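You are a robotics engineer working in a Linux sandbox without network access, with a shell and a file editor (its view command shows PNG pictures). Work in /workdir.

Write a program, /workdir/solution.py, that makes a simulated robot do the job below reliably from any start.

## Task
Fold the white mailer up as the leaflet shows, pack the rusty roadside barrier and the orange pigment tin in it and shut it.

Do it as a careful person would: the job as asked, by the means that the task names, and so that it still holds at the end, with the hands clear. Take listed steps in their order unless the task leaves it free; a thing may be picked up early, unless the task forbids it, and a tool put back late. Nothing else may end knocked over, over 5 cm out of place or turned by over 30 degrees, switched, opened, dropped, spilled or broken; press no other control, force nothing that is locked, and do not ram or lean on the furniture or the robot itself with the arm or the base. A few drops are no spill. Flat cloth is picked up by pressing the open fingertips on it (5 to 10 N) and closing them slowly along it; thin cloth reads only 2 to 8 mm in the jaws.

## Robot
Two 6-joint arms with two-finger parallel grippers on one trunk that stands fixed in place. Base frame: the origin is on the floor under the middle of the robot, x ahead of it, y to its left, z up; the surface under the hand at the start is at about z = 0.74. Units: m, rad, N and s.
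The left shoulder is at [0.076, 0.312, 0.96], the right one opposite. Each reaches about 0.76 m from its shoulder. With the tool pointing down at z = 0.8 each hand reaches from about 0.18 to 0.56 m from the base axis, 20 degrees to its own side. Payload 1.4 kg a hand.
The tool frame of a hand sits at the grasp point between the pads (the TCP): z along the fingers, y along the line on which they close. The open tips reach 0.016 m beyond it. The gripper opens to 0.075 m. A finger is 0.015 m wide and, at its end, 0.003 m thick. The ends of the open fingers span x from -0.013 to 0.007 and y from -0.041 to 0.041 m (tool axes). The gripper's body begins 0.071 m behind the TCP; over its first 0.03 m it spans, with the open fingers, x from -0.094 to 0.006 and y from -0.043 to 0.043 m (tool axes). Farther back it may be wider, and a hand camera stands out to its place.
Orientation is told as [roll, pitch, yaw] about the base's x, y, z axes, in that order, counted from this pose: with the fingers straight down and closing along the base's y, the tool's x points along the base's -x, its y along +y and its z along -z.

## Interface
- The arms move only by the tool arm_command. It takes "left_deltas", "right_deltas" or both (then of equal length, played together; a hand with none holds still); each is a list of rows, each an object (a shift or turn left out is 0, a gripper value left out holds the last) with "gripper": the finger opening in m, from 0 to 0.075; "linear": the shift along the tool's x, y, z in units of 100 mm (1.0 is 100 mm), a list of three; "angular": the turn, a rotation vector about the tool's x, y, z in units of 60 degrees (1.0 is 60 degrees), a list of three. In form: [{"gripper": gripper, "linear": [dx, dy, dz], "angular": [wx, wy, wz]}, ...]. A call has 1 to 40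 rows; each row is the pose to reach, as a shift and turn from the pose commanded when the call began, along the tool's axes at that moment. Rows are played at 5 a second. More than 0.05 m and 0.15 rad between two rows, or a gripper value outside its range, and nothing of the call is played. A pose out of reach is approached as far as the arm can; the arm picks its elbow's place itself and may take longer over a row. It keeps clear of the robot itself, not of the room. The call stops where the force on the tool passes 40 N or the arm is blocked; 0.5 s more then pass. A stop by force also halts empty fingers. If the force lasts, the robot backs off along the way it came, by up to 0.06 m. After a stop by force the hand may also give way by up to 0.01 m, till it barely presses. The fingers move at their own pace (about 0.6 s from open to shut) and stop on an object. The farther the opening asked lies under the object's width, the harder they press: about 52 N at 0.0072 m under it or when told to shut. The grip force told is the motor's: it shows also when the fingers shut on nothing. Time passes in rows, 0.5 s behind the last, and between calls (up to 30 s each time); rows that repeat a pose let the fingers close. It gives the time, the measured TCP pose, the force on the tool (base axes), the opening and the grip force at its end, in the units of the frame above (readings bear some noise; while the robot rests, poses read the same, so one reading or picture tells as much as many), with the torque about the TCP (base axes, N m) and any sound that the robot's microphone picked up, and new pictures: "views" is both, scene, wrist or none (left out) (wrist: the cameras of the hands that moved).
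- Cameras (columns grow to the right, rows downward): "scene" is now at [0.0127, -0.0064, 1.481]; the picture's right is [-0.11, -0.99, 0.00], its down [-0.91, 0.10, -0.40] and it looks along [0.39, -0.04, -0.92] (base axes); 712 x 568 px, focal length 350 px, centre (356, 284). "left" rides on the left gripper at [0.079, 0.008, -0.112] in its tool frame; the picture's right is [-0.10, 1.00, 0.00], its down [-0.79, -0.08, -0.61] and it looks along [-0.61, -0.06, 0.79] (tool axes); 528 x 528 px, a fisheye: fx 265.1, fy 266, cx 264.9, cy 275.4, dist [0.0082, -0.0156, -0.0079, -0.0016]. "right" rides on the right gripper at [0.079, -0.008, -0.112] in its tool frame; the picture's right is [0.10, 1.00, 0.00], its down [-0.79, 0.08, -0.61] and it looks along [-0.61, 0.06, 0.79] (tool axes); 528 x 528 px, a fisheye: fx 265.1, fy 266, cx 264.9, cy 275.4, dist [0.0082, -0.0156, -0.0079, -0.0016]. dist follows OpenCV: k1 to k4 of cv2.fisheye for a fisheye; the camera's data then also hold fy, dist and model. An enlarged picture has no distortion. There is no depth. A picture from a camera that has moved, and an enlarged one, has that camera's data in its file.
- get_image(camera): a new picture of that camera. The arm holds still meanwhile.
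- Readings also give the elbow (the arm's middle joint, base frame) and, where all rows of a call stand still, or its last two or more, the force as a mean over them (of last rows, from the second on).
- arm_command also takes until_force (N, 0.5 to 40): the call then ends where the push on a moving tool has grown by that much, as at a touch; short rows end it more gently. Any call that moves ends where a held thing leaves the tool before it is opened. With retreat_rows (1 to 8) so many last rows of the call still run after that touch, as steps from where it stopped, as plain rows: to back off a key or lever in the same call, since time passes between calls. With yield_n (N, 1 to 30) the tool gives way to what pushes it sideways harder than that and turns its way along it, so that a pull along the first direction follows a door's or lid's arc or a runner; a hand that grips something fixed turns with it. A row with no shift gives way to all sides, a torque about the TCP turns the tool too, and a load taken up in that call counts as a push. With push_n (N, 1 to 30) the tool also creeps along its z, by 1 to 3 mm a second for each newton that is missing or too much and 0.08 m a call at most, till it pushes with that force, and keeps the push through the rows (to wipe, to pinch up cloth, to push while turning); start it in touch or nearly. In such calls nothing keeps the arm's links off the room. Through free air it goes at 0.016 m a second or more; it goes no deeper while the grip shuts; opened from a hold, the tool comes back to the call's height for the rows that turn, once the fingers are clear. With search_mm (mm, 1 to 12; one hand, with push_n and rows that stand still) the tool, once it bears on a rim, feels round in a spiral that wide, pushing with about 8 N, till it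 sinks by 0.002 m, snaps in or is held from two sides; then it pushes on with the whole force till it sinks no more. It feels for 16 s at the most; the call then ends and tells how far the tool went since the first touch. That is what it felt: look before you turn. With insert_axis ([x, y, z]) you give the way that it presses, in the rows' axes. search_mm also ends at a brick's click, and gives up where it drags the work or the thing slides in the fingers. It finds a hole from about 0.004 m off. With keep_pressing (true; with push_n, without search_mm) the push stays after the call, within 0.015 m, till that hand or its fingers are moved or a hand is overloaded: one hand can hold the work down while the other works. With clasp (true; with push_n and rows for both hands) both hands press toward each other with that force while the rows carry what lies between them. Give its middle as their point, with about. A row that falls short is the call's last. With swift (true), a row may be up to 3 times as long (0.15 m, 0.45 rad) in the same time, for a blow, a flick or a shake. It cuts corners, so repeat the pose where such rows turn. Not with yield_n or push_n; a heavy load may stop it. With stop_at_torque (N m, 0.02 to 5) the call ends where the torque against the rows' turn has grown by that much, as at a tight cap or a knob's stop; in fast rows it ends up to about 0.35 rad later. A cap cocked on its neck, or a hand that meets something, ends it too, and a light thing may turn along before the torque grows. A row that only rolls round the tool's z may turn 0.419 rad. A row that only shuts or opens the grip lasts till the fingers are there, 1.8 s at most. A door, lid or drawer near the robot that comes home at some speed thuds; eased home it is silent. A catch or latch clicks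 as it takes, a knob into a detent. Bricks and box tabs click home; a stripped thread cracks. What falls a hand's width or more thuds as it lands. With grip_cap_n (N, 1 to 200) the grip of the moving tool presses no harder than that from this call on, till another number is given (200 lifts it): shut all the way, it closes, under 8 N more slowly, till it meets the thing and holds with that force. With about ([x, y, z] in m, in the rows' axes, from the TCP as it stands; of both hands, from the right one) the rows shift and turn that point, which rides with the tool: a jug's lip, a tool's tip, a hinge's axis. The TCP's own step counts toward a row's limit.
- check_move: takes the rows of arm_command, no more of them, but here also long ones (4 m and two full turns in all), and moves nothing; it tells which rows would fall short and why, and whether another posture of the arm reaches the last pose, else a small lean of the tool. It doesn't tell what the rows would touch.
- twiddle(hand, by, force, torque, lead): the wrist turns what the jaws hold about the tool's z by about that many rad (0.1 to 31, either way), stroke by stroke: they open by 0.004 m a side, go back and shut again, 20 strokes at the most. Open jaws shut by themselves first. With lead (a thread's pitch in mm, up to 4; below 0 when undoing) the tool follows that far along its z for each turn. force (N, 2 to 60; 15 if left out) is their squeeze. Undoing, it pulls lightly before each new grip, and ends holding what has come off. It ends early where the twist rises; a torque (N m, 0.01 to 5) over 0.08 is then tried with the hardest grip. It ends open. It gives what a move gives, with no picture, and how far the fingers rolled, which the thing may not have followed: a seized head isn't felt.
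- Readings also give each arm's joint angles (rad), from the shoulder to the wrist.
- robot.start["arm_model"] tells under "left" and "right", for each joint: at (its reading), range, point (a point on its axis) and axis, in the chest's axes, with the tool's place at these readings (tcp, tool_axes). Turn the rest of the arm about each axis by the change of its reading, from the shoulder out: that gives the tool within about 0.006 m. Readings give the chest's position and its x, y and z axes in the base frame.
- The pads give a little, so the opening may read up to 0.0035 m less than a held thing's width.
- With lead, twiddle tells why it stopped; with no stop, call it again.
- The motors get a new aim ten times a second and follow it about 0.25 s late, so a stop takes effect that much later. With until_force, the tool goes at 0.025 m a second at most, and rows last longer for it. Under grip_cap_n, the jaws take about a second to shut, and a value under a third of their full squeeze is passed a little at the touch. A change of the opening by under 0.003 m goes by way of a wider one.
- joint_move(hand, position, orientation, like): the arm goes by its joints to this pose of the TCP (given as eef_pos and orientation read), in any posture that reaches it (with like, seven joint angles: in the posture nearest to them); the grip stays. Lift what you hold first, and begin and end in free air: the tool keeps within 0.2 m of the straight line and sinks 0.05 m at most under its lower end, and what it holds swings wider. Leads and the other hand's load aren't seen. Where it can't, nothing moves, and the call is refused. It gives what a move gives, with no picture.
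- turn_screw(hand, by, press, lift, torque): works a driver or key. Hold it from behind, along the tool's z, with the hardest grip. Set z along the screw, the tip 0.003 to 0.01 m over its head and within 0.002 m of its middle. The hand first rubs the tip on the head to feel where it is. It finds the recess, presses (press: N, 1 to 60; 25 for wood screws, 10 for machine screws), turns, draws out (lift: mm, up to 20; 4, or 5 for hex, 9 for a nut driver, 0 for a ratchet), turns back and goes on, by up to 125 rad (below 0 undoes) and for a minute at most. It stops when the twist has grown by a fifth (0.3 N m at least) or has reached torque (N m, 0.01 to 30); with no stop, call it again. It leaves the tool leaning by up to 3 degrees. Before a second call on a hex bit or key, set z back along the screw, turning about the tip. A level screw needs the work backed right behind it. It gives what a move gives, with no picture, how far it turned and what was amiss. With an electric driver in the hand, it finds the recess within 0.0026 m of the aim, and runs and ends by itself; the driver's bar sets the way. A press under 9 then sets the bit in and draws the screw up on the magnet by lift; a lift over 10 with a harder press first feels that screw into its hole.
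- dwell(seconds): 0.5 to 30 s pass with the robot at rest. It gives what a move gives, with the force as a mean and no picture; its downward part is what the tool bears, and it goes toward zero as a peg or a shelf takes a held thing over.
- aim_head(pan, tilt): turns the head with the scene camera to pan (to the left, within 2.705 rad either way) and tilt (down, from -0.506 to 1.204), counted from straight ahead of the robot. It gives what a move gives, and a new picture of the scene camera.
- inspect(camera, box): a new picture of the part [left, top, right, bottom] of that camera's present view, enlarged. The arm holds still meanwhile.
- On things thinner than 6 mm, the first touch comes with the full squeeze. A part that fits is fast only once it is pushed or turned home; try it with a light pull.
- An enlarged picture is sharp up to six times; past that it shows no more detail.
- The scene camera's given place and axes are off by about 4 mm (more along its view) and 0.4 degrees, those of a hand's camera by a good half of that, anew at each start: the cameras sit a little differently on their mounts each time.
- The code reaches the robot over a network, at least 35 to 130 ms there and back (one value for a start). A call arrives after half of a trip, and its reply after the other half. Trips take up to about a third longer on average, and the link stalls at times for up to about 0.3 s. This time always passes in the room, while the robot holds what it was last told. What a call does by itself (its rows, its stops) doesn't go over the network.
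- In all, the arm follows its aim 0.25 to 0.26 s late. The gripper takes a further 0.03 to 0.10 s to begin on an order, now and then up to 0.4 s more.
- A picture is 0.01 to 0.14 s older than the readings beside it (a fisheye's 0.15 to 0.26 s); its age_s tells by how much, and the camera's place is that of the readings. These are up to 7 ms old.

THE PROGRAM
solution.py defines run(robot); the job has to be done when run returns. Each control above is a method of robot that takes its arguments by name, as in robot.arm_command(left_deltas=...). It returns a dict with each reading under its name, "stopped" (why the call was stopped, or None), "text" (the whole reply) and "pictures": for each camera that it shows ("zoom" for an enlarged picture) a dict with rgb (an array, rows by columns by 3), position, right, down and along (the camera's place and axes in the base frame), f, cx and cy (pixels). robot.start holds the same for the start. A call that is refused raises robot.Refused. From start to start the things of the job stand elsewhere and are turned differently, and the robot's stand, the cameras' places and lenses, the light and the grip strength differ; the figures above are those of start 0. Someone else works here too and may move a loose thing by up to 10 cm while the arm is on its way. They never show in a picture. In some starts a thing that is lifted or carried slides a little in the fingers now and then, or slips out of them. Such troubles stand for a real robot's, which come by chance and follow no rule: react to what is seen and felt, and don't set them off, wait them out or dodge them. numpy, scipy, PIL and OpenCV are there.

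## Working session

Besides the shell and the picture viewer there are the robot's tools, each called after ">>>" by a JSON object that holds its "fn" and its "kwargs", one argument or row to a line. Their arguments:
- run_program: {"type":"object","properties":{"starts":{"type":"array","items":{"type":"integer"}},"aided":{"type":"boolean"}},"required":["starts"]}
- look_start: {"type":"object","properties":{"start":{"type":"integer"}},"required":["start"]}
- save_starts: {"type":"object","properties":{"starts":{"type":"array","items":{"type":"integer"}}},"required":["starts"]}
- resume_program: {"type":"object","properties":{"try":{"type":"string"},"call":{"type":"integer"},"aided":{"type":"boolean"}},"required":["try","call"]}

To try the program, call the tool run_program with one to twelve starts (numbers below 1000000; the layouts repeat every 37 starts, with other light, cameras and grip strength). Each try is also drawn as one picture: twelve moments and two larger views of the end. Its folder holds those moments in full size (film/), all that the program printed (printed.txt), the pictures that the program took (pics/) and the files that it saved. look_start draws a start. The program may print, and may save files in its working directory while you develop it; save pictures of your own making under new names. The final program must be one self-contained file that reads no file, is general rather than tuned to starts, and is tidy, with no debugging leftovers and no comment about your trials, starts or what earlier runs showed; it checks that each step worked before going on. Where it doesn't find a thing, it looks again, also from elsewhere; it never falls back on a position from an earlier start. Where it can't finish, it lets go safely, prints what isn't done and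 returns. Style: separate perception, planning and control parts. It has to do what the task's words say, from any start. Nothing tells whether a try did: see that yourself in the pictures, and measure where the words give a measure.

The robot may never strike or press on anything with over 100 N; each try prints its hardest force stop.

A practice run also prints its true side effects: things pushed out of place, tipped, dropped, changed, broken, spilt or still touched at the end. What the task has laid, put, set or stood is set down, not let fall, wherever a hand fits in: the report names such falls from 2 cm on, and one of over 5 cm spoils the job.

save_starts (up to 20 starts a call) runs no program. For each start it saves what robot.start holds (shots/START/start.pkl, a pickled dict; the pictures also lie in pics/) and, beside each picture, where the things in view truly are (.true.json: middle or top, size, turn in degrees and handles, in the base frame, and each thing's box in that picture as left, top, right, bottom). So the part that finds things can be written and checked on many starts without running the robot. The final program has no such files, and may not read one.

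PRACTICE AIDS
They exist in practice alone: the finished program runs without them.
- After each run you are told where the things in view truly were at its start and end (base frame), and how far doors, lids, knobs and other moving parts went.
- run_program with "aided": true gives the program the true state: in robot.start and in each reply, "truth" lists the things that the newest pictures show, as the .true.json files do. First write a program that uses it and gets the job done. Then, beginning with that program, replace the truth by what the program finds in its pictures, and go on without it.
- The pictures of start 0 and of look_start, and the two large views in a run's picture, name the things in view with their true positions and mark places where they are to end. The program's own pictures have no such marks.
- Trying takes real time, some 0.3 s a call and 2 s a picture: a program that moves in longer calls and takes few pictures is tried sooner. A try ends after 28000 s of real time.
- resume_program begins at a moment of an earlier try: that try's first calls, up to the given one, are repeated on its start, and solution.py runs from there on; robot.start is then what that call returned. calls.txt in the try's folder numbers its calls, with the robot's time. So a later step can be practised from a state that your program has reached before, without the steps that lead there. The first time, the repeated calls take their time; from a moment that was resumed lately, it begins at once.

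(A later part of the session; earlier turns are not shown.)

```bash
cd /workdir && wc -l dev/*.py && cat resume.txt
```

```text
   131 dev/core.py
   151 dev/ctrl.py
   109 dev/dbg.py
    12 dev/e10.py
    15 dev/e11.py
    20 dev/e12.py
    11 dev/e13.py
    32 dev/e14.py
    19 dev/e15.py
    20 dev/e16.py
    14 dev/e17.py
    14 dev/e18.py
    18 dev/e19.py
    18 dev/e20.py
     3 dev/e21.py
    30 dev/e22.py
    15 dev/e23.py
     7 dev/e24.py
     7 dev/ed.py
    20 dev/evl.py
   145 dev/eyes.py
    24 dev/fake.py
   147 dev/job.py
    30 dev/lib.py
   163 dev/model.py
    12 dev/mont.py
   155 dev/moves.py
   252 dev/plan.py
   151 dev/skills.py
   245 dev/strokes.py
   118 dev/survey.py
    18 dev/t10.py
    28 dev/t11.py
     8 dev/t12.py
    15 dev/t13.py
    13 dev/t14.py
    22 dev/t15.py
    22 dev/t16.py
    10 dev/t17.py
    27 dev/t18.py
     9 dev/t19.py
    28 dev/t20.py
    30 dev/t21.py
    42 dev/t22.py
    22 dev/t23.py
    14 dev/t24.py
    12 dev/t25.py
     7 dev/t26.py
    14 dev/t27.py
     8 dev/t9.py
    15 dev/top.py
     8 dev/undef.py
    20 dev/util.py
   226 dev/vision.py
    19 dev/why.py
   158 dev/work.py
  2903 total
/workdir/runs/052_start2/cp_flap.pkl
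```

```bash
cd /workdir && cat dev/skills.py dev/job.py
```

```text
class Skills(Workplace):
    """The strokes as the hands play them."""

    def pinch(self, plan, name):
        hand, (stroke,), rest = plan.hand, self.approach(plan), self.mailer[name]
        self.hands.follow(hand, stroke["hover"])
        self.hands.settle(hand)
        self.hands.follow(hand, stroke["land"])
        stroke = plan(self.mailer, held=self.hands.squeeze(hand, 40, 12))
        tell(self, hand, "shut")
        self.hands.anchor(hand, stroke["tip"][0])
        for step in stroke["tip"]:
            step.opening = 40
        self.hands.follow(hand, stroke["tip"])
        tell(self, hand, "tipped")
        self.hands.follow(hand, stroke["leave"], grip_cap_n=200)
        self.mailer = stroke["leave"][-1].mailer
        self.look(hand, unsure={name: (rest - 3, self.mailer[name] + 30)})

    def take(self, plan):
        """Grips a panel and leads it; gives the stroke, or None where the fingers shut on nothing."""
        hand, (stroke,) = plan.hand, self.approach(plan)
        self.hands.follow(hand, stroke["reach"] + stroke["lead"][:1])
        width = self.hands.squeeze(hand, 0)
        tell(self, hand, "gripped")
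        if not 1 < width < 4.5:
            raise Astray
        for steps in ([stroke["lead"][i:i + 3] for i in range(1, len(stroke["lead"]), 3)] if EACH else [stroke["lead"][1:]]):
            self.hands.follow(hand, steps)
            tell(self, hand, "led")
        return stroke

    def bend(self, plan, *names):
        """Leads a panel in a grip, lets go and looks at these creases."""
        before, stroke = self.mailer, self.take(plan)
        self.hands.follow(plan.hand, stroke["leave"])
        self.mailer = stroke["leave"][-1].mailer
        self.look(plan.hand, unsure={name: (min(before[name], self.mailer[name] - 25), self.mailer[name] + 15) for name in names})

    def plan_hold(self, hold_move, *moves, mailer=None):
        """Plans the other hand's hold so that it leaves room for these moves; gives the whole cost too."""
        tried, beside = [], None
        while len(tried) < 4 and all(cost > 12 for cost, _ in tried):
            state, steps, cost = mailer or self.mailer, [], 0.0
            for move in moves:
                plan = self.plan(move, mailer=state, beside=beside)
                steps, cost = steps + steps_of(plan(state)), cost + plan.cost
                state = steps[-1].mailer
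            hold = self.plan(hold_move(other(plan.hand), [step.mailer for step in steps[4:-3:3]]),
                             beside=self.planner.swept(plan.hand, steps))
            beside = self.planner.swept(hold.hand, hold(self.mailer)["stay"][:1])
            tried.append((cost + hold.cost, hold))
        return min(tried, key=lambda pair: pair[0])

    def pin(self, hold):
        stroke, = self.approach(hold)
        self.hands.follow(hold.hand, stroke["hover"] + stroke["land"])
        tell(self, hold.hand, "pinned")
        self.holding = hold.hand, stroke["leave"]

    def prop(self, hold):
        stroke = self.take(hold)
        self.holding, self.mailer = (hold.hand, stroke["leave"]), stroke["lead"][-1].mailer

    def let_go(self):
        if self.holding:
            self.hands.follow(*self.holding)
        self.holding = None

    def flatten(self, plan):
        hand, (stroke,) = plan.hand, self.approach(plan)
        self.hands.follow(hand, stroke["reach"] + stroke["lead"][:1])
        self.hands.squeeze(hand, 0)
        self.hands.follow(hand, stroke["lead"][1:])
        tell(self, hand, "upright")
        for steps in ([[s] for s in stroke["press"]] if EACH else [stroke["press"]]):
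            self.hands.follow(hand, steps)
            tell(self, hand, "pressed")
        for steps in stroke["ease"][:2], stroke["ease"][2:]:
            self.hands.follow(hand, steps)
        self.hands.follow(hand, stroke["leave"])
        self.mailer = stroke["leave"][-1].mailer

    def seat(self, hand, stroke):
        """Works a roll's tabs into their slots; tells whether they clicked."""
        clicks = self.hands.clicks
        self.hands.insist(hand, stroke["home"] + stroke["seat"][:-1])
        tell(self, hand, "seated")
        for _ in range(5):
            if self.hands[hand].lag() > 0.025:
                break
            last = self.hands.clicks > clicks
            self.hands.insist(hand, stroke["seat"][-1:])
            self.hands.squeeze(hand, 5, 25)
            self.hands.squeeze(hand, 13, 25)
            tell(self, hand, "squeezed")
            if last:
                break
        return self.hands.clicks > clicks

    def roll(self, plan, side):
        """Rolls a side in and sees whether it stays."""
        hand, (stroke,) = plan.hand, self.approach(plan)
        wall, top, inner = (f"{side} {part}" for part in ("wall", "top", "inner"))
        self.hands.follow(hand, stroke["reach"])
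        for part in ([[s] for s in stroke["over"]] if EACH else [stroke["over"]]):
            self.hands.follow(hand, part, grip_cap_n=25)
            tell(self, hand, "rolled")
        if self.hands[hand].lag() < 0.02 and self.seat(hand, stroke):
            self.hands.insist(hand, stroke["leave"], grip_cap_n=200)
            self.mailer = stroke["leave"][-1].mailer.folded({"back": 90, side + " front ear": 90, side + " back ear": 90})
            self.look(hand)
        else:
            self.mailer = stroke["leave"][-1].mailer
            self.withdraw(hand)
            self.mailer = self.mailer.folded({wall: 48, top: 20, inner: 72})
            self.look(hand, unsure={wall: (0, 92), inner: (35, 115), top: (0, 92)})

    def close(self, plan, unsure):
        """Plays a stroke on the lid and looks at these creases."""
        hand, (stroke,) = plan.hand, self.approach(plan)
        self.hands.follow(hand, stroke["reach"])
        for steps in ([[s] for s in stroke["close"]] if EACH else [stroke["close"]]):
            self.hands.follow(hand, steps)
            tell(self, hand, "close")
        snap(self)
        self.hands.follow(hand, stroke["leave"])
        self.mailer = stroke["leave"][-1].mailer
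        self.look(hand, unsure=unsure)

    def tuck(self, plan):
        """The other hand holds the mailer till the fingertips have the lid and the flap between them."""
        hand, (stroke,) = plan.hand, self.approach(plan)
        self.hands.follow(hand, stroke["reach"])
        self.hands.steer(hand, stroke["bend"])
        self.mailer = stroke["bend"][-1].mailer
        self.let_go()
        self.park(other(hand))
        tell(self, hand, "alone")
        reached = self.hands.steer(hand, stroke["close"])
        tell(self, hand, "in")
        self.hands[hand].trim = np.zeros(6)
        if reached == len(stroke["close"]):
            self.hands.follow(hand, stroke["leave"])
            self.mailer = stroke["leave"][-1].mailer
        else:
            self.hands.follow(hand, stroke["close"][reached::-1] + drawn_back(stroke["close"][0], (10, 40, 70), OPEN))
            self.mailer = ajar(self.mailer, 70, flap=60)
        self.look(hand, unsure={"lid": (-5, 95), "flap": (40, 116)})


HANDLES = ("front", "left inner", "right inner", "left back ear", "right back ear")
GRIPPABLE = 27


class Job(Skills):
    def achieve(self, what, done, act, tries=4):
        """Acts till the pictures show it done."""
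        for _ in range(tries):
            if done():
                return
            try:
                act()
            except Astray:
                self.find_again()
        if not done():
            raise Stuck(what)

    def home(self):
        """Where the mailer is best worked on: beside the leaflet while it is flat, then between the hands."""
        x = max(0.38, self.room.near + 0.075)
        return np.array([x, 0.08, -90] if self.mailer["back"] > 38 else [x - 0.02, self.room.left - 0.27, -88])

    def handles(self):
        m = self.mailer
        return ["front"] if m.locked() else [name for name in HANDLES if m[name] > GRIPPABLE and m[name.split()[0] + " wall" if "inner" in name else "floor"] < 10]

    def slide_to(self, goal):
        def there():
            m = self.mailer
            return np.linalg.norm(m.origin[:2] - goal[:2]) < 0.012 and abs((m.yaw - goal[2] + 180) % 360 - 180) < 4

        def slide():
            way = self.planner.slide_way(self.mailer, goal)
            if way is None:
                raise Stuck("the mailer has no free way to where the hands reach it")
            for count in (24, 17, 11, 6):
                plan = self.plan(*(slide_move(self.mailer, name, way[:count]) for name in self.handles()))
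                if plan.cost < 40:
                    break
            self.bend(plan, *self.handles())
        self.achieve("the mailer can't be slid to where the hands reach it", there, slide, 6)

    def reach(self, *moves, good=15):
        """A plan for one of these moves; where the mailer lies badly for them, it is slid elsewhere first."""
        plan = self.plan(*moves)
        for _ in range(2):
            if plan.cost < good or not self.handles():
                break
            best = plan.cost - 5, None
            for pose in self.planner.places(self.mailer, self.home()):
                cost = self.plan(*moves, mailer=self.mailer.laid(*pose), rounds=3).cost
                best = min(best, (cost, pose), key=lambda pair: pair[0])
                if cost < good / 3:
                    break
            if best[1] is None or best[0] >= 100:
                break
            self.slide_to(best[1])
            plan = self.plan(*moves)
        return plan

    def lift_edge(self, name):
        """Pinches a flat panel up till it rests high enough to be gripped."""
        self.achieve(f"the {name} doesn't come up", lambda: self.mailer[name] > GRIPPABLE,
                     lambda: self.pinch(self.reach(pinch_move(name)), name), 7)

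    def lift_edges(self, names):
        """Those that the hands get at best come first."""
        while any(self.mailer[name] <= GRIPPABLE for name in names):
            self.lift_edge(min((name for name in names if self.mailer[name] <= GRIPPABLE),
                               key=lambda name: self.plan(pinch_move(name), rounds=3).cost))

    def fold_ear(self, ear, move):
        self.achieve(f"the {ear} doesn't stay in", lambda: self.mailer[ear] > 70,
                     lambda: self.bend(self.reach(move), ear, ear.split()[1]))

    def raise_back(self):
        """Lifts the back wall by an ear till it rests half way up."""
        def lift():
            angle = 66 if self.mailer["back"] < 15 else 95
            plan = self.reach(*(back_wall_move(side, angle) for side in HANDS), good=25)
            self.bend(plan, "back", "left back ear", "right back ear")
        self.achieve("the back wall doesn't come up", lambda: self.mailer["back"] > 35, lift, 5)

    def stand_front(self):
        """Folds the front wall down over the floor, from where it springs back upright."""
        enough = iter((85, 84, 82, 78, 75))

        def flatten():
            _, hold = min((self.plan_hold(side_pin_move, flatten_move(hand)) for hand in HANDS), key=lambda pair: pair[0])
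            self.pin(hold)
            plan = self.plan(flatten_move(other(hold.hand)))
            self.flatten(plan)
            self.let_go()
            self.look(plan.hand, unsure={"front": (55, 105), "left front ear": (-55, 5), "right front ear": (-55, 5)})
        self.achieve("the front wall doesn't stay up", lambda: self.mailer["front"] > next(enough), flatten)

    def lift_side(self, side):
        wall, inner = side + " wall", side + " inner"

        def lift():
            if self.mailer.latched(other(side)) and not self.holding:
                self.pin(self.plan_hold(clamp_move, side_move(side), roll_move(side))[1])
            elif not self.holding:
                self.pin(self.plan_hold(pin_move, side_move(side))[1])
            self.bend(self.plan(side_move(side)), wall, inner)
        self.achieve(f"the {wall} doesn't come up", lambda: self.mailer[wall] > 22, lift)

    def roll_in(self, side):
        """The other hand holds the mailer down, and the back wall upright while no side does."""
        wall = side + " wall"

        def roll():
            if self.mailer[wall] < 15:
                self.lift_side(side)
                if not self.mailer.latched(other(side)):
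                    self.let_go()
            if self.mailer.latched(other(side)) and not self.holding:
                self.pin(self.plan_hold(clamp_move, roll_move(side))[1])
            elif not self.holding:
                self.prop(self.plan_hold(prop_move, roll_move(side), mailer=self.mailer.folded({"back": 89}))[1])
            self.roll(self.plan(roll_move(side)), side)
        self.achieve(f"the {wall} doesn't lock", lambda: self.mailer.latched(side), roll, 4)
        self.let_go()

    def crease(self, name, move, enough):
        self.achieve(f"the {name} doesn't stay bent", lambda: self.mailer[name] > enough,
                     lambda: self.bend(self.reach(move), name))

    def flatten_wing(self, side):
        """Pinches a wing against the lid, from where it springs back square."""
        wing = side + " wing"

        def flatten():
            if not self.holding:
                self.pin(self.plan_hold(front_clamp_move, wing_flat_move(side))[1])
            self.close(self.plan(wing_flat_move(side)), {wing: (35, 115)})
        self.achieve(f"the {wing} doesn't stay square", lambda: self.mailer[wing] > 86, flatten, 3)
        self.let_go()

    def shut(self):
        plan = self.reach(*map(tuck_move, HANDS))
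        stroke = plan(self.mailer)
        held = stroke["reach"] + stroke["bend"]
        self.pin(self.plan(front_clamp_move(other(plan.hand), [held[-1].mailer]), beside=self.planner.swept(plan.hand, held)))
        self.tuck(plan)
```

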